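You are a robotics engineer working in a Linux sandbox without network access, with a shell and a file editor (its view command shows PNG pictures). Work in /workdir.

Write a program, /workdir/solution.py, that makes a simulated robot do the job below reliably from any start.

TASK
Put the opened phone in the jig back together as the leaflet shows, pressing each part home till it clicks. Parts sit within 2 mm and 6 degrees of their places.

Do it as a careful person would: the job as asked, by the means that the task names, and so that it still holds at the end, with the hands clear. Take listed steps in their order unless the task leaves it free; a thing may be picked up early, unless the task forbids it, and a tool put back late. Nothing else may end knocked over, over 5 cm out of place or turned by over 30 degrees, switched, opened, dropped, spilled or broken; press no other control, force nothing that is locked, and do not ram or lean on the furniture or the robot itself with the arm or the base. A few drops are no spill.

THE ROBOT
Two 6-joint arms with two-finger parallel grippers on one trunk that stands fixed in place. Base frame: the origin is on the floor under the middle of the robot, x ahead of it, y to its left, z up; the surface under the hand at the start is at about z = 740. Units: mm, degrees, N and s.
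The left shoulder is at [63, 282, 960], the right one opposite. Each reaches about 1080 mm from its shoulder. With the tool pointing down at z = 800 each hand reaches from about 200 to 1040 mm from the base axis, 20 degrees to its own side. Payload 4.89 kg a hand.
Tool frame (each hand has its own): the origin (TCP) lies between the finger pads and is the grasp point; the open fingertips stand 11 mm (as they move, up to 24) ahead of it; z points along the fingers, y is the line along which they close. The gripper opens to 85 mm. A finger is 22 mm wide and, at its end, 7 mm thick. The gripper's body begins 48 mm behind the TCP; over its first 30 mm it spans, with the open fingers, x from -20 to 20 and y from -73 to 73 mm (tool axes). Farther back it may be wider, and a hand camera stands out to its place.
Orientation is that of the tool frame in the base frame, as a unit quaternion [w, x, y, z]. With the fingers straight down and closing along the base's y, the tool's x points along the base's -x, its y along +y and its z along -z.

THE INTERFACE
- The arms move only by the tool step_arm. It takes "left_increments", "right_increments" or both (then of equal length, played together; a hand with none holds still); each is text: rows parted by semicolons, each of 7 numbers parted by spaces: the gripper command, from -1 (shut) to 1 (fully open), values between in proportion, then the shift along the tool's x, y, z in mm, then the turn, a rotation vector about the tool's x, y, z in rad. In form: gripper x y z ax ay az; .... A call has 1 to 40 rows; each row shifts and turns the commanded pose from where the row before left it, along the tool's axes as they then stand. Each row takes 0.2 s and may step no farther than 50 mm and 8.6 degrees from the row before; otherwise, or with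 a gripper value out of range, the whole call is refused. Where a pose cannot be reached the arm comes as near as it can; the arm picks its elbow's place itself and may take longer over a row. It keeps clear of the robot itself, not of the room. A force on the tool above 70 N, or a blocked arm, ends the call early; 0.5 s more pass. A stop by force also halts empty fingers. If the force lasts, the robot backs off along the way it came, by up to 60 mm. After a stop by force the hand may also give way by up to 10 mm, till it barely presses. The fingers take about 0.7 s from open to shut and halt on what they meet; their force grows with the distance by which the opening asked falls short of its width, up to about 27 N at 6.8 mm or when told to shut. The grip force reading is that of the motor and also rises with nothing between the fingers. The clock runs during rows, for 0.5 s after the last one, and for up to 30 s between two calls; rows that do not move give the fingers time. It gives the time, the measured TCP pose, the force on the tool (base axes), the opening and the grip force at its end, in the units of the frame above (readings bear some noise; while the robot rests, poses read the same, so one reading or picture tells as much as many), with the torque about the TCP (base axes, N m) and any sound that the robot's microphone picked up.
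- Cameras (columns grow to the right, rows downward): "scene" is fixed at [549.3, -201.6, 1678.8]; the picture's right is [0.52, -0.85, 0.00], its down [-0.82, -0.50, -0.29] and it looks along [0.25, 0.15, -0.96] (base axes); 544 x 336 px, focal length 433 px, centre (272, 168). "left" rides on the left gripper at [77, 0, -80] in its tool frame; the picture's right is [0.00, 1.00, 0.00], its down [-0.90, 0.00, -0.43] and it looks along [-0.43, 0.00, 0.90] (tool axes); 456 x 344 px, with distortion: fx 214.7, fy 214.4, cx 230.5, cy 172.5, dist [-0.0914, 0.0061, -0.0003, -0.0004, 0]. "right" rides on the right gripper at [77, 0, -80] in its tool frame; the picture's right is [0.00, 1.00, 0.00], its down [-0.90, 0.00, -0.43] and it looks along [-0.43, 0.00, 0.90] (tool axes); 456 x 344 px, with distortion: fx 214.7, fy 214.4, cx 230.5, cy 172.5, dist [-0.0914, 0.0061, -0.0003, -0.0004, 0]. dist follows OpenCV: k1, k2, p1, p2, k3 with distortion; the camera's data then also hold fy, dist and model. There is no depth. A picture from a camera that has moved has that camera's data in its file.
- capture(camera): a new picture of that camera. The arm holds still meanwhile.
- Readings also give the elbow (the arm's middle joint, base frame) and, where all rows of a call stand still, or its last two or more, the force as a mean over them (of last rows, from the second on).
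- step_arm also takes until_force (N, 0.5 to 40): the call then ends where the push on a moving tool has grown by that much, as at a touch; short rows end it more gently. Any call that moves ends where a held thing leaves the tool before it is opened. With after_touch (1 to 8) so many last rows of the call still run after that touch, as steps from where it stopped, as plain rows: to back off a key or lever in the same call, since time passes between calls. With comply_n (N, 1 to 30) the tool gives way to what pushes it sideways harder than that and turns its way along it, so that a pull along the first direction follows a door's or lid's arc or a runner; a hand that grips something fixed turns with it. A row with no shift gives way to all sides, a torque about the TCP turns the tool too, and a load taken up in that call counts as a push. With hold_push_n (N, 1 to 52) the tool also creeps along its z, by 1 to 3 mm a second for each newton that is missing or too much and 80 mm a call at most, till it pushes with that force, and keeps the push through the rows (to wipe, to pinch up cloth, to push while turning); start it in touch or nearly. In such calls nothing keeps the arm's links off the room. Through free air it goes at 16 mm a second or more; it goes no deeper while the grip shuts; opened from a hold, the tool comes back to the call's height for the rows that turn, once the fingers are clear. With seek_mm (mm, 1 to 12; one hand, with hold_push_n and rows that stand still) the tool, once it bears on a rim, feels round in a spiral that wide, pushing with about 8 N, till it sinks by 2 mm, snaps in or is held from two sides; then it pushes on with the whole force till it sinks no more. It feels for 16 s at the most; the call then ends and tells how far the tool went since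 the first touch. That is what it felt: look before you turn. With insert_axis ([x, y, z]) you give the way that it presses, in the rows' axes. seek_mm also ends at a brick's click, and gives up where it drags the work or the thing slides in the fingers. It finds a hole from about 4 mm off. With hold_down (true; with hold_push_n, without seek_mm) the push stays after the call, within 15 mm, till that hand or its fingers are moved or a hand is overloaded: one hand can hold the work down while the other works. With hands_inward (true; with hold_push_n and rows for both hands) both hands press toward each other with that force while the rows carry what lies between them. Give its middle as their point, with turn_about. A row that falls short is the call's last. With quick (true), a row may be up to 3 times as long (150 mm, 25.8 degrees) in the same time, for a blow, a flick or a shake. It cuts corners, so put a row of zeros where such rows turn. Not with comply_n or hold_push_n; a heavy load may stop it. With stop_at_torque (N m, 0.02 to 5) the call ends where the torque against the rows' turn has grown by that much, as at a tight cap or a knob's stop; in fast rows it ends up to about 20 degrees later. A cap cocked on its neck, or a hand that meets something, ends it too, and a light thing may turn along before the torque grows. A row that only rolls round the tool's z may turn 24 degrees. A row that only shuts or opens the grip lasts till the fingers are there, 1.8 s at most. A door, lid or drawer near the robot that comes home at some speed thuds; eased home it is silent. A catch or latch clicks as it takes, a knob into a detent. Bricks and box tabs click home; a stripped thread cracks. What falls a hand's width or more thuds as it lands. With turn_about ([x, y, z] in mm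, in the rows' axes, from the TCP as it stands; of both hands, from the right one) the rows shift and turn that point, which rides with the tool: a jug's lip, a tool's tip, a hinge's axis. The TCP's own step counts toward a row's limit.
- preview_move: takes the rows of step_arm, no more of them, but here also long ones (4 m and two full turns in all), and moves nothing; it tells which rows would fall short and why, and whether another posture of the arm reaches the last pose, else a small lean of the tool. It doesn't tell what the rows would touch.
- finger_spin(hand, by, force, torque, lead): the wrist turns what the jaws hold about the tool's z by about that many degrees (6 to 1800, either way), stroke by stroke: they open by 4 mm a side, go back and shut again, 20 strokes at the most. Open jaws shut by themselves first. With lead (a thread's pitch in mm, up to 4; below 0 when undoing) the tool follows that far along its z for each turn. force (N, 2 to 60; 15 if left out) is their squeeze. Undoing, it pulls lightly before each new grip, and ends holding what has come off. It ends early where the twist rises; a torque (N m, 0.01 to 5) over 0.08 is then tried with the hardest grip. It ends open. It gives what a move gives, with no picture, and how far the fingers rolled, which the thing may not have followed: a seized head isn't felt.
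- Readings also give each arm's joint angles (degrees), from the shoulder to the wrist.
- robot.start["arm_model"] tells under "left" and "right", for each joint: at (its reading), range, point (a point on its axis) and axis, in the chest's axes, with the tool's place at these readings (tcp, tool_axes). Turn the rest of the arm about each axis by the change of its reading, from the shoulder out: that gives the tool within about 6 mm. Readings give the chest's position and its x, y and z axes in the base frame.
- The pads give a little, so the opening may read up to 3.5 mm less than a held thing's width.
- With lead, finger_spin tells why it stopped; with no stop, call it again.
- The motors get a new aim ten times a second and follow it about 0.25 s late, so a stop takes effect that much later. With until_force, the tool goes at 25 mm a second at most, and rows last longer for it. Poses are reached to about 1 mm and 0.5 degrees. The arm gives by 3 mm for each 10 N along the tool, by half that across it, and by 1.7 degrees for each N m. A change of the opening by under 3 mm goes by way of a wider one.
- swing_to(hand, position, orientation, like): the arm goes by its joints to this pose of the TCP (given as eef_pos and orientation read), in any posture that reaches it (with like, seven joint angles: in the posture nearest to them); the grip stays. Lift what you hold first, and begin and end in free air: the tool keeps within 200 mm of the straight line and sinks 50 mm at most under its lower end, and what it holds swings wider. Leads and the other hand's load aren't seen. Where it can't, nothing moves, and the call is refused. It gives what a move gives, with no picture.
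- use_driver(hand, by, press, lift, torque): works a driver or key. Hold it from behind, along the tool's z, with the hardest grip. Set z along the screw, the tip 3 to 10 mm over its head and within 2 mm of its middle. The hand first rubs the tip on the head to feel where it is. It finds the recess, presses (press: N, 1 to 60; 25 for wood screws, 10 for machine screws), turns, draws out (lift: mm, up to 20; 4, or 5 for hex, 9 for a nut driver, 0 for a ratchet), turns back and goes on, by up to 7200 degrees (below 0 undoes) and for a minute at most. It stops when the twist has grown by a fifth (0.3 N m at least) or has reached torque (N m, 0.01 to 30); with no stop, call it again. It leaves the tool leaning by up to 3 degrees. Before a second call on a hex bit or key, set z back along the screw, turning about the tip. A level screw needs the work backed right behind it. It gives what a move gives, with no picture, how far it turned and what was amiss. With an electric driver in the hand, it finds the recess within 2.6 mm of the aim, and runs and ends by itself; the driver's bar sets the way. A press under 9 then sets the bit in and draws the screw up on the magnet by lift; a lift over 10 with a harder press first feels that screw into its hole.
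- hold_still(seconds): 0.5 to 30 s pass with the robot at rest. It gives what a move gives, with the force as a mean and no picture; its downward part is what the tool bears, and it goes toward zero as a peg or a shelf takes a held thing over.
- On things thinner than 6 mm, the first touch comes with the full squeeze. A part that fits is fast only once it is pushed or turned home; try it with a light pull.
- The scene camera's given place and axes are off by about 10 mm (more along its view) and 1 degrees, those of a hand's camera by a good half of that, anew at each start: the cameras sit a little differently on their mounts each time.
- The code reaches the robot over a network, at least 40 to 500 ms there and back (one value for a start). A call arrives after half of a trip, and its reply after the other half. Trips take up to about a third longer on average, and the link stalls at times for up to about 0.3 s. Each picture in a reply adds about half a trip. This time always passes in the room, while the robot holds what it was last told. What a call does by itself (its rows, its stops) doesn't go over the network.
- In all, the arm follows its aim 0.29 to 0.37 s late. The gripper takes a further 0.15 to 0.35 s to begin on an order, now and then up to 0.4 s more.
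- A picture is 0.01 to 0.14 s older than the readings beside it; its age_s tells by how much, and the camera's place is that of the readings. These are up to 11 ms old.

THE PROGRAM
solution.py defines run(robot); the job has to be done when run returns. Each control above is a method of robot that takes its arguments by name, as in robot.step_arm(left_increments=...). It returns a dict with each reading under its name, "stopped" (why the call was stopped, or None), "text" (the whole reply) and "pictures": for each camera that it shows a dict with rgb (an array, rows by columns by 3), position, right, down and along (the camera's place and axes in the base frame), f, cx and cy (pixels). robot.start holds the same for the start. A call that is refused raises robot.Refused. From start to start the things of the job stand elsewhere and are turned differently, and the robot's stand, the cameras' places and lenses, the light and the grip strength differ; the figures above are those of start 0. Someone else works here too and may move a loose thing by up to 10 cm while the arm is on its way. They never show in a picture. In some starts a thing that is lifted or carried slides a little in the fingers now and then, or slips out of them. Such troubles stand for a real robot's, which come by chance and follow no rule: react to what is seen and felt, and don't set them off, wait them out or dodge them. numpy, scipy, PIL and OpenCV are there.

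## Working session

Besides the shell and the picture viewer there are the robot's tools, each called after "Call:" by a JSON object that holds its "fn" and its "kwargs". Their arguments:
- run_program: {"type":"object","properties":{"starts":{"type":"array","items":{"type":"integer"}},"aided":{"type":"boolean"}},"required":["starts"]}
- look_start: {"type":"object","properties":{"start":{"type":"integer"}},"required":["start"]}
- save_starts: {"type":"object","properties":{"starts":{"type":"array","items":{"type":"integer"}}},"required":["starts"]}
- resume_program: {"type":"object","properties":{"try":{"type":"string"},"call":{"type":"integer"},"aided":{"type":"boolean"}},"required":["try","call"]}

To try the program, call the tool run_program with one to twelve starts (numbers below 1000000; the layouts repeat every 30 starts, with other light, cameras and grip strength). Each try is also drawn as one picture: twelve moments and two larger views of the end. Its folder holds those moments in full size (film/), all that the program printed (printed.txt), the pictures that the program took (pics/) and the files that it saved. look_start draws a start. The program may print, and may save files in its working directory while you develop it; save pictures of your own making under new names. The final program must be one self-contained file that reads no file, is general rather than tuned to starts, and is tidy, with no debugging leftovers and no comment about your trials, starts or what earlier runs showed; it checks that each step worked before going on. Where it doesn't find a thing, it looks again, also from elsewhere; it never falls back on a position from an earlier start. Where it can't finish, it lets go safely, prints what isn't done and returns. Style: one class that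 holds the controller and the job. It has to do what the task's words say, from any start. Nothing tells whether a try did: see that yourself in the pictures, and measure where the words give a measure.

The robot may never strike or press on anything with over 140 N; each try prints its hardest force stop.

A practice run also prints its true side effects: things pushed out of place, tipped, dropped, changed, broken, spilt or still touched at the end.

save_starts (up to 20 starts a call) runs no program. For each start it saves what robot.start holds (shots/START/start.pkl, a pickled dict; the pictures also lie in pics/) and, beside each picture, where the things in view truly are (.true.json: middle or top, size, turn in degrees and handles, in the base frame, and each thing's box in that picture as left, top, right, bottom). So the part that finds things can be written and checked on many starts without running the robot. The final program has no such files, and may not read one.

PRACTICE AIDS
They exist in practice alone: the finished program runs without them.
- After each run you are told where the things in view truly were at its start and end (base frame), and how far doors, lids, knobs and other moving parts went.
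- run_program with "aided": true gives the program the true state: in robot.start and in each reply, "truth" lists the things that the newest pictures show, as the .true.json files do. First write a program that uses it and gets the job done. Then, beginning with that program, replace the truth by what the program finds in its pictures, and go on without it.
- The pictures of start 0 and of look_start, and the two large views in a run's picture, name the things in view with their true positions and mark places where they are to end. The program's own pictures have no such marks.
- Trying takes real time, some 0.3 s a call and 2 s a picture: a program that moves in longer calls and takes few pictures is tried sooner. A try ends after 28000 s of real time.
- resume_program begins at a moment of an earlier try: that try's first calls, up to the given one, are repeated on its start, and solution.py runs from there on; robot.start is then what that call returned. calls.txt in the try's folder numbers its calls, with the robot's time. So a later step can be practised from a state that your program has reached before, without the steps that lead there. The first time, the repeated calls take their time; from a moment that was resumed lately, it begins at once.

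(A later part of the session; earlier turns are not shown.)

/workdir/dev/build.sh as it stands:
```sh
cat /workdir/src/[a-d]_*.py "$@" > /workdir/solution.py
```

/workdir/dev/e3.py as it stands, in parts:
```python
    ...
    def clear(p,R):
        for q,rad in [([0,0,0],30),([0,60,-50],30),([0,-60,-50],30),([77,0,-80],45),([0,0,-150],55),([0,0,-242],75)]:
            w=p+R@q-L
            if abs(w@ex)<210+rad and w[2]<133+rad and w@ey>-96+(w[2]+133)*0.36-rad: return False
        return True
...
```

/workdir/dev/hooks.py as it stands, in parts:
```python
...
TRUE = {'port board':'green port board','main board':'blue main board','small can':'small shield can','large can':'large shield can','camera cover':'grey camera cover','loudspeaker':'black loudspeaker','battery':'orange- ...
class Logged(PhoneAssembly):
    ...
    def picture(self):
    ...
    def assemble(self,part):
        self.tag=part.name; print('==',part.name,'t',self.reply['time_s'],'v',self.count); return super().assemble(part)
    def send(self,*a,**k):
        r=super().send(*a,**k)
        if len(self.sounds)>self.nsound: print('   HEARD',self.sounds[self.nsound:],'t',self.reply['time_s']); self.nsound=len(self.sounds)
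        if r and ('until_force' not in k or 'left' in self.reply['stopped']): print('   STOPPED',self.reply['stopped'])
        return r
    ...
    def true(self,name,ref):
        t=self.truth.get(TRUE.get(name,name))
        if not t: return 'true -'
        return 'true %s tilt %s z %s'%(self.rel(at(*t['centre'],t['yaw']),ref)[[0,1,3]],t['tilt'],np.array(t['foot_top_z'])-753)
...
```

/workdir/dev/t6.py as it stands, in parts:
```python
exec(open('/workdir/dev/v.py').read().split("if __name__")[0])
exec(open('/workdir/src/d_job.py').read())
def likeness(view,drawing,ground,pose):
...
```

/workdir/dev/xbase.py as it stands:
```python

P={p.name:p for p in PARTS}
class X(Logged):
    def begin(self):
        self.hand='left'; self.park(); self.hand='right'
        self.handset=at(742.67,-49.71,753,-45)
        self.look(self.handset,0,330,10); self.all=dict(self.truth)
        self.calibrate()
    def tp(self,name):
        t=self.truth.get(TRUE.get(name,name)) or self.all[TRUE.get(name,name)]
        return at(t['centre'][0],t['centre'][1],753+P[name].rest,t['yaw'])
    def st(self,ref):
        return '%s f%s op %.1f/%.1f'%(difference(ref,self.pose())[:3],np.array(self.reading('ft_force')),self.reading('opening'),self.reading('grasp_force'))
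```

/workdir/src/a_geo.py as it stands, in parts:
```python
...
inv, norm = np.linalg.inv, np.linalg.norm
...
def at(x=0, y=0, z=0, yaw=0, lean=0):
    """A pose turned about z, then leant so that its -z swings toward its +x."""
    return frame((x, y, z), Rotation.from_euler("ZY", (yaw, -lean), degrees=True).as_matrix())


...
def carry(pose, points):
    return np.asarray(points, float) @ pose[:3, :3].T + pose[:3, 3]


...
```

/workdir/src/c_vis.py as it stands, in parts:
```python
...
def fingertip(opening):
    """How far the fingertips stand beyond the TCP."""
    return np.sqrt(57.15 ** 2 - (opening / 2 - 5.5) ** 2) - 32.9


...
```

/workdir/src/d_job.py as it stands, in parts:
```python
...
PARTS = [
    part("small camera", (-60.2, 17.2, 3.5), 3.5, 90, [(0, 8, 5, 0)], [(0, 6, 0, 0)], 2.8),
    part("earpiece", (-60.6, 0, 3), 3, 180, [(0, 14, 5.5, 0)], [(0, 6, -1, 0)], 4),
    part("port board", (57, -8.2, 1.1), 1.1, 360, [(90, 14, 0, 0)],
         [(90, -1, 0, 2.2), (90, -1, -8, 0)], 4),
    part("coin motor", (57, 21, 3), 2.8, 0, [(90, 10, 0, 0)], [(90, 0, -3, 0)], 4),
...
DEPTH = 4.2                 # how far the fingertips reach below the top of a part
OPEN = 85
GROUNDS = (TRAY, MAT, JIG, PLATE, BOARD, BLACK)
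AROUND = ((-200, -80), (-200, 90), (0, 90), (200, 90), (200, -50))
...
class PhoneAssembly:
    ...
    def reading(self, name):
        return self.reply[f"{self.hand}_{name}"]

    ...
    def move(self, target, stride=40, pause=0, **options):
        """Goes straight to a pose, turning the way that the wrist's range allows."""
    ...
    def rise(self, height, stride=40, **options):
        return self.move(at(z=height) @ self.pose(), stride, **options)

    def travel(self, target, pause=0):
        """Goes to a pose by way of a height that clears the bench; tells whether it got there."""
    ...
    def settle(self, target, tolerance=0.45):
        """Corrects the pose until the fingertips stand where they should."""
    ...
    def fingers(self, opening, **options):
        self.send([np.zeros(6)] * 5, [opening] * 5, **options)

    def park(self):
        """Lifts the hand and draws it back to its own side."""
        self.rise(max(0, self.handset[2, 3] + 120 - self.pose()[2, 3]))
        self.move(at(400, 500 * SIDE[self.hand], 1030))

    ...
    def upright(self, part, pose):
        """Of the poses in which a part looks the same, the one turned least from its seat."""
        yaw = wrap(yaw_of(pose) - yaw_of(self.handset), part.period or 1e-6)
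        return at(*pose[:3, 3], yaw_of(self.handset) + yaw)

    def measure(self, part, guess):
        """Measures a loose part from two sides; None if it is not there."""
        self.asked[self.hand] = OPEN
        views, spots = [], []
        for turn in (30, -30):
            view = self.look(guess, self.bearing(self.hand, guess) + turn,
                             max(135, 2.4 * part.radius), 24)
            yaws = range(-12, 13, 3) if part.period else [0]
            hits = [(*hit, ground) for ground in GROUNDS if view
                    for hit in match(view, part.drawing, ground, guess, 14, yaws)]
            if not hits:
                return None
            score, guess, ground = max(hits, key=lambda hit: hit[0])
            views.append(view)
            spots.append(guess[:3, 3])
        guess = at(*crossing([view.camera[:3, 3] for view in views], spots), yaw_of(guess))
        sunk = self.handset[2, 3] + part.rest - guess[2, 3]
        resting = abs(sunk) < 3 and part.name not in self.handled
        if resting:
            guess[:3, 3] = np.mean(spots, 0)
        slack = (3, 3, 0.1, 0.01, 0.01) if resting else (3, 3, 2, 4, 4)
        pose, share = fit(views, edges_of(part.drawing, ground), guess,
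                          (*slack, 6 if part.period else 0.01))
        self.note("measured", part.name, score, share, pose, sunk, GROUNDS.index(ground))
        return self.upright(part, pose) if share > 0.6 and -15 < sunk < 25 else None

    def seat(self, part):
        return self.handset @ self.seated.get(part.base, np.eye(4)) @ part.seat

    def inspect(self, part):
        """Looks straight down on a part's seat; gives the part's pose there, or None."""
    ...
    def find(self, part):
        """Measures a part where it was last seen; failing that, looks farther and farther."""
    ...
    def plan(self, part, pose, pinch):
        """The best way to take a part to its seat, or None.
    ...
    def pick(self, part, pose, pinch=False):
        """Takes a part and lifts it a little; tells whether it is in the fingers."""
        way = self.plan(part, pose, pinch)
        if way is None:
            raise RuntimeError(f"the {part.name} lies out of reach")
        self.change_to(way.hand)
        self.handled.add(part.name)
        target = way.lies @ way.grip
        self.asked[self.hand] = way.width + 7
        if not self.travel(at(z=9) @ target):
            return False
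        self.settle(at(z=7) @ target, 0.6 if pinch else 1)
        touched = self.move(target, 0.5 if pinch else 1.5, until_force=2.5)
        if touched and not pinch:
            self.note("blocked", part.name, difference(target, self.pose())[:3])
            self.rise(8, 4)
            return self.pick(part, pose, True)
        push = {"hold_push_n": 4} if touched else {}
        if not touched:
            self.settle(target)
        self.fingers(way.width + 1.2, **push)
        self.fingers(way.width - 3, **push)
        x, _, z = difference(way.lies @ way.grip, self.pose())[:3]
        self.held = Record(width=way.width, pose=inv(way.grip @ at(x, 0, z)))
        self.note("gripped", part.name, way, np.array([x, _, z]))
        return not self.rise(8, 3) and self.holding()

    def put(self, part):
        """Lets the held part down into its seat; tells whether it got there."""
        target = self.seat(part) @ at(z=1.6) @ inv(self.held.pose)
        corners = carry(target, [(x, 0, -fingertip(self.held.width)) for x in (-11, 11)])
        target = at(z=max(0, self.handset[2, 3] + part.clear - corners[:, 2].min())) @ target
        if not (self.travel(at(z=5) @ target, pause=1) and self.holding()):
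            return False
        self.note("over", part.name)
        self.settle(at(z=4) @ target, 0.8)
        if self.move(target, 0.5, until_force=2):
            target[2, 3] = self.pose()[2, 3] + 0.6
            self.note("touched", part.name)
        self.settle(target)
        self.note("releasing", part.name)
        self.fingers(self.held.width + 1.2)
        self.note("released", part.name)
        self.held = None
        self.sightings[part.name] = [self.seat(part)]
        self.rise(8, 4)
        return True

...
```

```bash
cd /workdir && cat > dev/x3.py <<'E'
class Y(X):
    def note(self,what,*a):
        if what in('gripped','over','releasing','released','touched'): return
        super().note(what,*a)
def run(robot):
    j=Y(robot); j.begin()
    for p in PARTS: j.sightings[p.name]=[j.upright(p,j.tp(p.name))] if TRUE.get(p.name,p.name) in j.all else []
    j.assemble(P['main board'])
    part=P['small can']; name=part.name; j.tag=name; post=pose=j.find(part); seat=j.seat(part)
    def snap(tag): j.picture(); print('    ',tag,j.true(name,seat),'op',j.reading('opening'),j.reading('grasp_force'),'low %.1f'%(j.pose()[2,3]-753-fingertip(13)))
    for k in range(12):
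      try:
        print('--',k)
        if not j.pick(part,pose): print('pick failed'); pose=j.find(part); continue
        target=seat@at(z=1.6)@inv(j.held.pose)
        corners=carry(target,[(x,0,-fingertip(13)) for x in(-11,11)])
        target=at(z=max(0,j.handset[2,3]+part.clear-corners[:,2].min()))@target@at(0,[0,0.8,-0.8][k%3],0)
        j.travel(at(z=5)@target,pause=1); j.settle(at(z=4)@target,0.8)
        if j.move(target,0.5,until_force=2): target[2,3]=j.pose()[2,3]+0.6; print('touched')
        j.settle(target); snap('held')
        j.fingers(14.2); snap('open'); j.rise(8,4); snap('up')
        j.held=None; j.sightings[name]=[seat]
        for _ in range(3):
            pose=j.inspect(part)
            if pose is None: pose=j.find(part)
            if j.pick(part,pose,True): break
            print('pinch failed')
        target=post@at(z=0.5)@inv(j.held.pose); j.travel(at(z=4)@target); j.settle(at(z=3)@target,0.7); j.move(target,0.7,until_force=2); j.settle(target); j.fingers(15); j.rise(8,4); j.held=None
        j.sightings[name]=[post]; j.handled.clear(); pose=j.find(part)
      except RuntimeError as e: print(e); break
    j.park(); print('\n'*3000+'end')
E
sh dev/build.sh dev/hooks.py dev/xbase.py dev/x3.py
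```

```text
(no output)
```

Call:
{"fn": "run_program", "kwargs": {"starts": [5], "aided": true}}

```text
start 5: the program ran to its end; ended at 614 s after 408 calls; force stops 0; side effects: none; picture: runs/018_start5/film.png
truly, at the start (base frame, mm): earpiece middle [597.0, 72.0, 755.0], turned -29.0 degrees; green port board middle [901.0, -211.0, 755.0], turned -49.0 degrees; blue main board middle [493.0, 19.0, 754.0], turned 61.0 degrees; large shield can middle [538.0, -44.0, 753.0], turned -29.0 degrees; small shield can middle [566.0, 12.0, 753.0], turned -29.0 degrees; large camera middle [573.0, 156.0, 755.0], turned -29.0 degrees; sim card middle [964.0, -159.0, 753.0], turned -49.0 degrees; grey camera cover middle [536.0, 101.0, 752.0], turned -29.0 degrees; black loudspeaker middle [861.0, -165.0, 753.0], turned -49.0 degrees; orange-tipped battery middle [818.0, -242.0, 756.0], turned 131.0 degrees; teal back cover middle [858.0, 39.0, 758.0], turned -43.0 degrees; blue parts rest middle [544.0, 58.0, 746.0], turned -29.0 degrees; phone leaflet middle [945.0, 188.0, 873.0], turned -43.0 degrees; blue parts rest middle [882.0, -187.0, 746.0], turned -49.0 degrees; open handset middle [742.0, -50.0, 754.0], turned -45.0 degrees; charger board middle [967.0, -313.0, 757.0], turned -45.0 degrees
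truly, at the end (base frame, mm): green port board middle [901.0, -211.0, 755.0], turned -49.0 degrees; blue main board middle [739.0, -45.0, 754.0], turned -45.0 degrees; large shield can middle [538.0, -44.0, 753.0], turned -29.0 degrees; small shield can middle [705.0, -26.0, 757.0], turned 77.0 degrees; sim card middle [964.0, -159.0, 753.0], turned -49.0 degrees; grey camera cover middle [536.0, 101.0, 752.0], turned -29.0 degrees; black loudspeaker middle [861.0, -165.0, 753.0], turned -49.0 degrees; orange-tipped battery middle [818.0, -242.0, 756.0], turned 131.0 degrees; teal back cover middle [858.0, 39.0, 758.0], turned -43.0 degrees

















































































































































































































































































































































































































































































































































































































































































































































































































































































































































































































































































































































































































































































































































































































































































































































































































































































































































































































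














































































































































































































































































































































































































































































































































































































































































































































































end
```

```bash
cd /workdir; grep -v '^$' runs/018_start5/printed.txt | cut -c1-150
```

```text
calibrated right [-5.61  1.82  6.63] [-0.19 -0.06  1.13] sd 0.20 7 [-1.05 -0.33  0.21] handset [-0.26  0.04  0.18 -0.38] t 31.3
== main board t 31.3 v 8
  measured m0.65 q0.97 sunk 0.2 g4 [-224.54 -129.41    0.99  106.37] true [-0.23 -0.49  0.02] tilt 0 z [0. 3.]
  inspected m0.56 q0.80 [-0.23  0.73  0.39] true [ 0.44 -0.04  0.38] tilt 0 z [1. 4.]
   HEARD ['snap'] t 80.4
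  pressed [-23.54   1.71] low 2.6 op 0.0/18.8
  inspected m0.57 q0.75 [0.26 0.49 0.4 ] true [ 0.44 -0.04  0.38] tilt 0 z [0. 3.]
  done main board True
  measured m0.67 q0.98 sunk 0.5 g4 [-167.07  -82.53    0.6    16.04] true [-0.64  0.26  0.35] tilt 0 z [-2.  1.]
-- 0
     held true [-0.63  0.   -0.01] tilt 2 z [5. 8.] op 12.9 6.2 low 3.1
     open true [ 0.08 -0.71 -0.01] tilt 0 z [2. 5.] op 14.8 0.1 low 3.1
     up true [ 0.08 -0.71 -0.01] tilt 0 z [2. 5.] op 14.8 0.1 low 11.1
  inspected m0.67 q1.00 [-0.08  0.1  -0.22] true [ 0.08 -0.71 -0.01] tilt 0 z [2. 5.]
  measured m0.66 q1.00 sunk -0.2 g4 [-166.63  -82.08    0.57   16.59] true [-0.31  0.45  0.8 ] tilt 0 z [-2.  1.]
-- 1
     held true [-0.63  0.   -0.01] tilt 1 z [5. 8.] op 12.9 6.9 low 3.1
     open true [ 0.08 -0.71  0.99] tilt 0 z [2. 5.] op 14.2 0.1 low 3.1
     up true [ 0.08 -0.71  0.99] tilt 0 z [2. 5.] op 14.2 0.0 low 10.5
  inspected m0.68 q1.00 [-0.57 -0.39  0.87] true [ 0.08 -0.71  0.99] tilt 0 z [2. 5.]
  measured m0.67 q0.97 sunk -0.2 g4 [-167.26  -82.25    0.57   15.89] true [-0.53 -0.06  0.49] tilt 0 z [-2.  1.]
-- 2
     held true [ 0.79  0.   -0.01] tilt 2 z [5. 8.] op 12.6 6.7 low 3.0
     open true [-0.63  0.   -0.01] tilt 4 z [2. 5.] op 13.8 0.1 low 3.1
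     up true [-0.63  0.    0.99] tilt 0 z [2. 5.] op 13.8 0.0 low 11.6
  inspected m0.68 q1.00 [-0.58 -0.05  0.94] true [-0.63  0.    0.99] tilt 0 z [2. 5.]
  measured m0.65 q1.00 sunk -0.2 g4 [-166.35  -81.96    0.58   16.73] true [-0.13 -0.47  0.66] tilt 0 z [-2.  1.]
-- 3
     held true [ 0.79  0.   -0.01] tilt 1 z [6. 8.] op 12.8 7.1 low 3.4
     open true [-0.63  0.   -0.01] tilt 0 z [2. 5.] op 14.7 0.1 low 3.2
     up true [-0.63  0.   -0.01] tilt 0 z [2. 5.] op 14.7 0.1 low 11.1
  inspected m0.67 q1.00 [-0.84  0.17  0.56] true [-0.63  0.   -0.01] tilt 0 z [2. 5.]
  measured m0.66 q0.99 sunk 0.2 g4 [-167.15  -82.83    0.57   14.49] true [ 0.03 -0.34  0.89] tilt 0 z [-2.  1.]
-- 4
     held true [-1.34 -0.71 -0.01] tilt 3 z [5. 8.] op 13.1 7.3 low 3.0
     open true [-0.63  0.   -0.01] tilt 0 z [2. 5.] op 14.3 0.1 low 3.0
     up true [-0.63  0.   -0.01] tilt 0 z [2. 5.] op 14.3 0.0 low 11.1
  inspected m0.65 q1.00 [-0.79 -0.03  0.23] true [-0.63  0.   -0.01] tilt 0 z [2. 5.]
  measured m0.66 q0.91 sunk -0.1 g4 [-166.42  -82.59    0.63   16.59] true [ 0.12  0.11 -0.21] tilt 0 z [-2.  1.]
-- 5
     held true [ 0.79  0.   -0.01] tilt 2 z [5. 8.] op 13.0 6.1 low 3.1
     open true [  1.49   7.78 121.99] tilt 170 z [1. 7.] op 13.7 0.7 low 3.5
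     up true [  1.49   7.78 121.99] tilt 180 z [2. 5.] op 13.7 0.0 low 11.5
  inspected m0.25 q0.48 [-2.5   1.85 -1.34] true [  1.49   7.78 121.99] tilt 180 z [2. 5.]
  measured m0.37 q0.50 sunk -9.5 g5 [-44.62  -9.88   6.38  30.4 ] true [ 1.12 -1.05 91.98] tilt 180 z [2. 5.]
  survey 1 1 t 458.8
  measured m0.35 q0.29 sunk -0.0 g5 [ 40.81 -21.95   0.68 -89.33] true [ -12.76  -83.75 -148.29] tilt 180 z [2. 5.]
  measured m0.31 q0.20 sunk -1.2 g4 [45.11 35.84  0.84 -1.86] true [-86.64 -48.88 124.24] tilt 180 z [2. 5.]
  measured m0.34 q0.29 sunk 1.5 g5 [ 40.99 -21.32   0.04 -89.7 ] true [ -11.59  -83.99 -147.92] tilt 180 z [2. 5.]
  survey 12 5 t 503.7
  measured m0.30 q0.35 sunk -13.2 g0 [ 47.63 -44.42  11.5    4.61] true [-87.63  41.7  117.75] tilt 180 z [2. 5.]
  measured m0.35 q0.34 sunk -1.3 g0 [-72.5  -14.46  -1.05 -90.73] true [  -4.6    29.35 -146.89] tilt 180 z [2. 5.]
  measured m0.29 q0.28 sunk -0.0 g4 [44.25 36.65 -1.35 -5.28] true [-82.59 -54.63 127.66] tilt 180 z [2. 5.]
  survey 1 9 t 557.0
  measured m0.48 q0.53 sunk -5.9 g5 [340.75 -46.02   8.2   -0.02] true [-383.86   35.76  122.4 ] tilt 180 z [2. 5.]
  measured m0.48 q0.38 sunk -6.5 g5 [339.31  -4.96   8.16 -89.53] true [   2.11 -382.41 -148.09] tilt 180 z [2. 5.]
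calibrated left [-6.24  3.63 -1.53] [ 0.73 -0.2   0.07] sd 0.23 7 [0.37 0.38 0.58] handset [-0.48  0.18  0.01  0.23] t 602.4
  measured m0.12 q0.00 sunk 16.0 g3 [-158.81  262.26  -15.18   -0.62] true -
the small can was not found
end
```

```bash
cd /workdir && cat > dev/x4.py <<'E'
class Y(X):
    def note(self,what,*a):
        if what in('gripped','over','releasing','released','touched'): return
        super().note(what,*a)
def run(robot):
    j=Y(robot); j.begin()
    part=P['battery']; pose=j.measure(part,j.upright(part,j.tp('battery')))
    way=j.plan(part,pose,False); target=way.lies@way.grip; w=way.width
    j.asked[j.hand]=w+7; j.travel(at(z=9)@target); j.move(target,2,until_force=3); j.settle(target)
    tiny=np.array([0.02,0,0,0,0,0])
    for d in (1.2,1.2,2,2.6,3.2,3.6,4.2,0.6):
      for step in (np.zeros(6),tiny):
        j.fingers(w+5); j.fingers(w-3); o=[j.reading('opening')]; t=[j.reply['time_s']]
        for k in range(3):
            j.send([step],[w+d]); o.append(j.reading('opening')); t.append(j.reply['time_s'])
        print(d,step[0],o,np.diff(t))
    print(j.reply['text'])
    j.fingers(w+7); j.park(); print('\n'*3000+'end')
E
sh dev/build.sh dev/hooks.py dev/xbase.py dev/x4.py
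```

```text
(no output)
```

Call:
{"fn": "run_program", "kwargs": {"starts": [5], "aided": true}}

```text
start 5: the program ran to its end; ended at 176 s after 108 calls; force stops 0; side effects: none; picture: runs/019_start5/film.png
truly, at the start (base frame, mm): earpiece middle [597.0, 72.0, 755.0], turned -29.0 degrees; green port board middle [901.0, -211.0, 755.0], turned -49.0 degrees; blue main board middle [493.0, 19.0, 754.0], turned 61.0 degrees; large shield can middle [538.0, -44.0, 753.0], turned -29.0 degrees; small shield can middle [566.0, 12.0, 753.0], turned -29.0 degrees; large camera middle [573.0, 156.0, 755.0], turned -29.0 degrees; sim card middle [964.0, -159.0, 753.0], turned -49.0 degrees; grey camera cover middle [536.0, 101.0, 752.0], turned -29.0 degrees; black loudspeaker middle [861.0, -165.0, 753.0], turned -49.0 degrees; orange-tipped battery middle [818.0, -242.0, 756.0], turned 131.0 degrees; teal back cover middle [858.0, 39.0, 758.0], turned -43.0 degrees; blue parts rest middle [544.0, 58.0, 746.0], turned -29.0 degrees; phone leaflet middle [945.0, 188.0, 873.0], turned -43.0 degrees; blue parts rest middle [882.0, -187.0, 746.0], turned -49.0 degrees; open handset middle [742.0, -50.0, 754.0], turned -45.0 degrees; charger board middle [967.0, -313.0, 757.0], turned -45.0 degrees
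truly, at the end (base frame, mm): earpiece middle [597.0, 72.0, 755.0], turned -29.0 degrees; green port board middle [901.0, -211.0, 755.0], turned -49.0 degrees; blue main board middle [493.0, 19.0, 754.0], turned 61.0 degrees; large shield can middle [538.0, -44.0, 753.0], turned -29.0 degrees; small shield can middle [566.0, 12.0, 753.0], turned -29.0 degrees; large camera middle [573.0, 156.0, 755.0], turned -29.0 degrees; sim card middle [964.0, -159.0, 753.0], turned -49.0 degrees; grey camera cover middle [536.0, 101.0, 752.0], turned -29.0 degrees; black loudspeaker middle [861.0, -165.0, 753.0], turned -49.0 degrees; orange-tipped battery middle [818.0, -242.0, 756.0], turned 130.0 degrees; teal back cover middle [858.0, 39.0, 758.0], turned -43.0 degrees






















































































































































































































































































































































































































































































































































































































































































































































































































































































































































































































































































































































































































































































































































































































































































































































































































































































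









































































































































































































































































































































































































































































































































































































































































































































































































































































































end
```

```bash
cd /workdir; grep -v '^$' runs/019_start5/printed.txt | cut -c1-150
```

```text
calibrated right [-5.35  1.62  6.49] [-0.27 -0.1   0.98] sd 0.15 7 [-1.04 -0.4   0.11] handset [-0.26  0.01  0.02 -0.24] t 31.5
  measured m0.77 q1.00 sunk 0.0 g4 [190.04 -81.94   5.19 175.72] true [ 0.2  -0.01  0.53] tilt 0 z [0. 5.]
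1.2 0.0 [43.8, 45.6, 45.6, 45.6] [1.5 1.1 0.9]
1.2 0.02 [44.0, 45.7, 45.7, 45.7] [1.9 1.  0.9]
1.2 0.0 [44.3, 45.9, 45.9, 45.9] [1.5 0.9 1. ]
1.2 0.02 [44.1, 45.6, 45.6, 45.6] [2.  0.9 0.9]
2 0.0 [44.0, 46.7, 46.7, 46.7] [2.  0.9 1. ]
2 0.02 [43.9, 46.2, 46.2, 46.2] [1.6 1.  0.9]
2.6 0.0 [43.9, 47.0, 47.0, 47.0] [1.6 0.9 0.9]
2.6 0.02 [43.8, 46.9, 46.9, 46.9] [1.6 0.9 0.9]
3.2 0.0 [44.1, 47.5, 47.5, 47.5] [1.5 1.  0.9]
3.2 0.02 [44.0, 47.5, 47.5, 47.5] [1.6 0.9 1. ]
3.6 0.0 [44.0, 47.7, 47.7, 47.7] [1.3 0.9 0.9]
3.6 0.02 [43.9, 47.5, 47.5, 47.5] [1.4 0.9 1. ]
4.2 0.0 [43.9, 48.6, 48.6, 48.6] [1.1 0.9 1. ]
4.2 0.02 [43.9, 48.7, 48.7, 48.7] [1.1 0.9 1. ]
0.6 0.0 [44.0, 44.5, 44.5, 44.5] [1.6 1.  0.9]
0.6 0.02 [44.0, 44.4, 44.4, 44.4] [1.6 1.  0.9]
time_s: 168.6
left_eef_pos: [400.4, 498.9, 1031.2]
left_orientation: [0.0, 0.0, 1.0, 0.0]
left_ft_force: [0.4, 0.0, -0.2]
left_mean force: [-0.07, 0.06, 0.12]
left_moment: [0.03, 0.02, 0.0]
left_opening: 85.3
left_grasp_force: 0.0
left_joint angles: [-35.6, -22.3, 0.0, 124.1, 101.8, 90.0, -35.7]
left_elbow: [-66.4, 319.9, 1352.0]
right_eef_pos: [818.3, -242.4, 775.8]
right_orientation: [-0.001, 0.908, -0.419, -0.001]
right_ft_force: [0.5, 0.2, 0.3]
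right_mean force: [0.09, 0.19, 0.15]
right_moment: [0.0, -0.01, 0.05]
right_opening: 44.4
right_grasp_force: 0.1
right_joint angles: [3.2, 51.7, 0.0, 69.9, 121.5, 89.8, -127.2]
right_elbow: [393.0, -396.0, 1223.9]
right joints allow a turn about the tool's z of: [300.0, -40.0]
chest position: [-0.0, 0.0, 959.9]
chest axes: [[1.0, 0.0, 0.0], [0.0, 1.0, 0.0], [0.0, 0.0, 1.0]]
end
```

```bash
cd /workdir && python3 - <<'E'
s=open('src/d_job.py').read()
s=s.replace("self.fingers(self.held.width + 1.2)","self.fingers(self.reading(\"opening\") + STROKE)")
s=s.replace("OPEN = 85\n","STROKE = 4.6                # a smaller change of the opening would go by way of a wider one\nOPEN = 85\n")
s=s.replace("""        self.fingers(way.width + 1.2, **push)
        self.fingers(way.width - 3, **push)
""","""        self.fingers(way.width + 1.3, **push)
        self.fingers(way.width + 1.3 - STROKE, **push)
""")
s=s.replace("share > 0.6 and -15 < sunk","share > 0.56 and -15 < sunk")
open('src/d_job.py','w').write(s)
s=open('dev/hooks.py').read()
s=s.replace("'left' in self.reply['stopped']","'left the tool' in self.reply['stopped']")
open('dev/hooks.py','w').write(s)
E
sh dev/build.sh dev/hooks.py
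```

```text
(no output)
```

Call:
{"fn": "run_program", "kwargs": {"starts": [1,2,3,4,17], "aided": true}}

```text
start 1: the program ran to its end; ended at 912 s after 581 calls; force stops 0; side effects: none; picture: runs/020_start1/film.png
truly, at the start (base frame, mm): earpiece middle [620.0, 113.0, 755.0], turned -28.0 degrees; small camera middle [642.0, 162.0, 755.0], turned -28.0 degrees; green port board middle [899.0, -220.0, 755.0], turned -44.0 degrees; blue main board middle [517.0, 57.0, 754.0], turned 62.0 degrees; large shield can middle [564.0, -5.0, 753.0], turned -28.0 degrees; small shield can middle [591.0, 51.0, 753.0], turned -28.0 degrees; large camera middle [594.0, 196.0, 755.0], turned -28.0 degrees; sim card middle [958.0, -163.0, 753.0], turned -44.0 degrees; grey camera cover middle [558.0, 140.0, 752.0], turned -28.0 degrees; black loudspeaker middle [856.0, -178.0, 753.0], turned -44.0 degrees; orange-tipped battery middle [819.0, -259.0, 756.0], turned 136.0 degrees; teal back cover middle [847.0, 16.0, 758.0], turned -44.0 degrees; blue parts rest middle [567.0, 97.0, 746.0], turned -28.0 degrees; open handset middle [742.0, -50.0, 754.0], turned -45.0 degrees; phone leaflet middle [988.0, 137.0, 873.0], turned -48.0 degrees; blue parts rest middle [879.0, -198.0, 746.0], turned -44.0 degrees
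truly, at the end (base frame, mm): earpiece middle [700.0, -6.0, 755.0], turned -46.0 degrees; small camera middle [712.0, 6.0, 755.0], turned -45.0 degrees; green port board middle [778.0, -96.0, 755.0], turned -47.0 degrees; blue main board middle [739.0, -46.0, 754.0], turned -45.0 degrees; large shield can middle [738.0, -22.0, 755.0], turned -45.0 degrees; small shield can middle [698.0, -30.0, 755.0], turned -45.0 degrees; large camera middle [711.0, -18.0, 756.0], turned -45.0 degrees; sim card middle [716.0, -44.0, 755.0], turned -47.0 degrees; grey camera cover middle [706.0, -13.0, 757.0], turned -44.0 degrees; black loudspeaker middle [784.0, -90.0, 757.0], turned -45.0 degrees; teal back cover middle [743.0, -49.0, 758.0], turned -45.0 degrees

































































































































































































































































































































































































































































































































































































































































































































































































































































































































































































































































































































































































































































































































































































































































































































































































































































































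






























































































































































































































































































































































































































































































































































































































































































































































































































































































end

start 2: the program ran to its end; ended at 834 s after 513 calls; force stops 0; side effects: none; picture: runs/020_start2/film.png
truly, at the start (base frame, mm): earpiece middle [615.0, 88.0, 755.0], turned -67.0 degrees; small camera middle [663.0, 113.0, 755.0], turned -67.0 degrees; green port board middle [943.0, -195.0, 755.0], turned -42.0 degrees; blue main board middle [501.0, 111.0, 754.0], turned 23.0 degrees; large shield can middle [497.0, 33.0, 753.0], turned -67.0 degrees; small shield can middle [553.0, 59.0, 753.0], turned -67.0 degrees; large camera middle [648.0, 169.0, 755.0], turned -67.0 degrees; sim card middle [1000.0, -135.0, 753.0], turned -42.0 degrees; grey camera cover middle [585.0, 149.0, 752.0], turned -67.0 degrees; black loudspeaker middle [899.0, -154.0, 753.0], turned -42.0 degrees; orange-tipped battery middle [866.0, -236.0, 756.0], turned 138.0 degrees; teal back cover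 middle [855.0, 4.0, 758.0], turned -52.0 degrees; blue parts rest middle [565.0, 110.0, 746.0], turned -67.0 degrees; open handset middle [742.0, -50.0, 754.0], turned -45.0 degrees; blue parts rest middle [922.0, -173.0, 746.0], turned -42.0 degrees; charger board middle [967.0, -313.0, 757.0], turned -45.0 degrees
truly, at the end (base frame, mm): blue main board middle [739.0, -45.0, 754.0], turned -45.0 degrees; large shield can middle [737.0, -22.0, 755.0], turned -41.0 degrees; small shield can middle [698.0, -30.0, 755.0], turned -45.0 degrees; grey camera cover middle [706.0, -13.0, 757.0], turned -45.0 degrees; black loudspeaker middle [783.0, -90.0, 757.0], turned -45.0 degrees; orange-tipped battery middle [751.0, -69.0, 756.0], turned -45.0 degrees; teal back cover middle [742.0, -49.0, 758.0], turned -45.0 degrees






















































































































































































































































































































































































































































































































































































































































































































































































































































































































































































































































































































































































































































































































































































































































































































































































































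









































































































































































































































































































































































































































































































































































































































































































































































































































































































































































end

start 3: the program ran to its end; ended at 1003 s after 536 calls; force stops 0; side effects: none; picture: runs/020_start3/film.png
truly, at the start (base frame, mm): earpiece middle [640.0, 119.0, 755.0], turned -38.0 degrees; small camera middle [669.0, 164.0, 755.0], turned -38.0 degrees; green port board middle [907.0, -208.0, 755.0], turned -32.0 degrees; blue main board middle [528.0, 83.0, 754.0], turned 52.0 degrees; large shield can middle [563.0, 14.0, 753.0], turned -38.0 degrees; small shield can middle [599.0, 64.0, 753.0], turned -38.0 degrees; large camera middle [629.0, 206.0, 755.0], turned -38.0 degrees; sim card middle [952.0, -140.0, 753.0], turned -32.0 degrees; grey camera cover middle [583.0, 158.0, 752.0], turned -38.0 degrees; black loudspeaker middle [856.0, -176.0, 753.0], turned -32.0 degrees; orange-tipped battery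 middle [837.0, -263.0, 756.0], turned 148.0 degrees; teal back cover middle [789.0, 63.0, 758.0], turned -38.0 degrees; blue parts rest middle [585.0, 114.0, 746.0], turned -38.0 degrees; blue parts rest middle [789.0, 63.0, 749.0], turned -38.0 degrees; phone leaflet middle [981.0, 127.0, 873.0], turned -45.0 degrees; blue parts rest middle [882.0, -191.0, 746.0], turned -32.0 degrees
truly, at the end (base frame, mm): earpiece middle [699.0, -6.0, 755.0], turned -44.0 degrees; small camera middle [712.0, 6.0, 755.0], turned -36.0 degrees; green port board middle [777.0, -96.0, 755.0], turned -44.0 degrees; blue main board middle [738.0, -46.0, 754.0], turned -45.0 degrees; large shield can middle [737.0, -22.0, 755.0], turned -44.0 degrees; small shield can middle [698.0, -30.0, 755.0], turned -44.0 degrees; large camera middle [711.0, -18.0, 756.0], turned -45.0 degrees; sim card middle [716.0, -44.0, 755.0], turned -46.0 degrees; grey camera cover middle [706.0, -13.0, 757.0], turned -45.0 degrees; black loudspeaker middle [783.0, -91.0, 757.0], turned -45.0 degrees; orange-tipped battery middle [751.0, -69.0, 756.0], turned -45.0 degrees; teal back cover middle [742.0, -50.0, 758.0], turned -45.0 degrees

















































































































































































































































































































































































































































































































































































































































































































































































































































































































































































































































































































































































































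














































































































































































































































































































































































































































































































































































































































































































































































































































































































































































































































































































































































































































































































































































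end

start 4: the program ran to its end; ended at 933 s after 628 calls; force stops 0; side effects: none; picture: runs/020_start4/film.png
truly, at the start (base frame, mm): earpiece middle [650.0, 111.0, 755.0], turned -60.0 degrees; green port board middle [942.0, -193.0, 755.0], turned -53.0 degrees; blue main board middle [533.0, 119.0, 754.0], turned 30.0 degrees; large shield can middle [540.0, 42.0, 753.0], turned -60.0 degrees; small shield can middle [592.0, 75.0, 753.0], turned -60.0 degrees; large camera middle [672.0, 196.0, 755.0], turned -60.0 degrees; sim card middle [1009.0, -145.0, 753.0], turned -53.0 degrees; grey camera cover middle [612.0, 168.0, 752.0], turned -60.0 degrees; black loudspeaker middle [906.0, -145.0, 753.0], turned -53.0 degrees; orange-tipped battery middle [857.0, -218.0, 756.0], turned 127.0 degrees; teal back cover middle [830.0, 51.0, 758.0], turned -41.0 degrees; blue parts rest middle [597.0, 126.0, 746.0], turned -60.0 degrees; open handset middle [742.0, -50.0, 754.0], turned -45.0 degrees; blue parts rest middle [830.0, 51.0, 749.0], turned -41.0 degrees
truly, at the end (base frame, mm): earpiece middle [699.0, -6.0, 755.0], turned -48.0 degrees; green port board middle [777.0, -96.0, 755.0], turned -43.0 degrees; blue main board middle [738.0, -46.0, 754.0], turned -46.0 degrees; large shield can middle [737.0, -22.0, 755.0], turned -46.0 degrees; small shield can middle [698.0, -30.0, 755.0], turned -47.0 degrees; large camera middle [711.0, -17.0, 756.0], turned -45.0 degrees; sim card middle [715.0, -44.0, 755.0], turned -46.0 degrees; grey camera cover middle [705.0, -13.0, 757.0], turned -44.0 degrees; black loudspeaker middle [783.0, -90.0, 757.0], turned -46.0 degrees; orange-tipped battery middle [801.0, -145.0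, 749.0], turned 14.0 degrees; teal back cover middle [830.0, 51.0, 758.0], turned -41.0 degrees































































































































































































































































































































































































































































































































































































































































































































































































































































































































































































































































































































































































































































































































































































































































































































































































































































































































































































































































































































































































































































































































































































































































































































































































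
































































































































































































end

start 17: the program ran to its end; ended at 788 s after 484 calls; force stops 0; side effects: none; picture: runs/020_start17/film.png
truly, at the start (base frame, mm): earpiece middle [710.0, 131.0, 755.0], turned -62.0 degrees; green port board middle [879.0, -220.0, 755.0], turned -36.0 degrees; blue main board middle [594.0, 144.0, 754.0], turned 28.0 degrees; large shield can middle [597.0, 66.0, 753.0], turned -62.0 degrees; small shield can middle [651.0, 97.0, 753.0], turned -62.0 degrees; large camera middle [735.0, 215.0, 755.0], turned -62.0 degrees; sim card middle [930.0, -156.0, 753.0], turned -36.0 degrees; grey camera cover middle [674.0, 189.0, 752.0], turned -62.0 degrees; black loudspeaker middle [831.0, -185.0, 753.0], turned -36.0 degrees; orange-tipped battery middle [806.0, -269.0, 756.0], turned 144.0 degrees; teal back cover middle [914.0, 1.0, 758.0], turned -42.0 degrees; blue parts rest middle [657.0, 149.0, 746.0], turned -62.0 degrees; open handset middle [742.0, -50.0, 754.0], turned -45.0 degrees
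truly, at the end (base frame, mm): blue main board middle [738.0, -47.0, 754.0], turned -46.0 degrees; large shield can middle [738.0, -23.0, 755.0], turned -47.0 degrees; large camera middle [711.0, -18.0, 756.0], turned -49.0 degrees; sim card middle [716.0, -45.0, 755.0], turned -45.0 degrees; grey camera cover middle [706.0, -13.0, 757.0], turned -46.0 degrees; black loudspeaker middle [783.0, -91.0, 757.0], turned -46.0 degrees; orange-tipped battery middle [751.0, -70.0, 756.0], turned -45.0 degrees; teal back cover middle [914.0, 1.0, 758.0], turned -42.0 degrees






























































































































































































































































































































































































































































































































































































































































































































































































































































































































































































































































































































































































































































































































































































































































































































































































































































































































































































































































































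

































































































































































































































































































































































































































































































































































































































































































end
```

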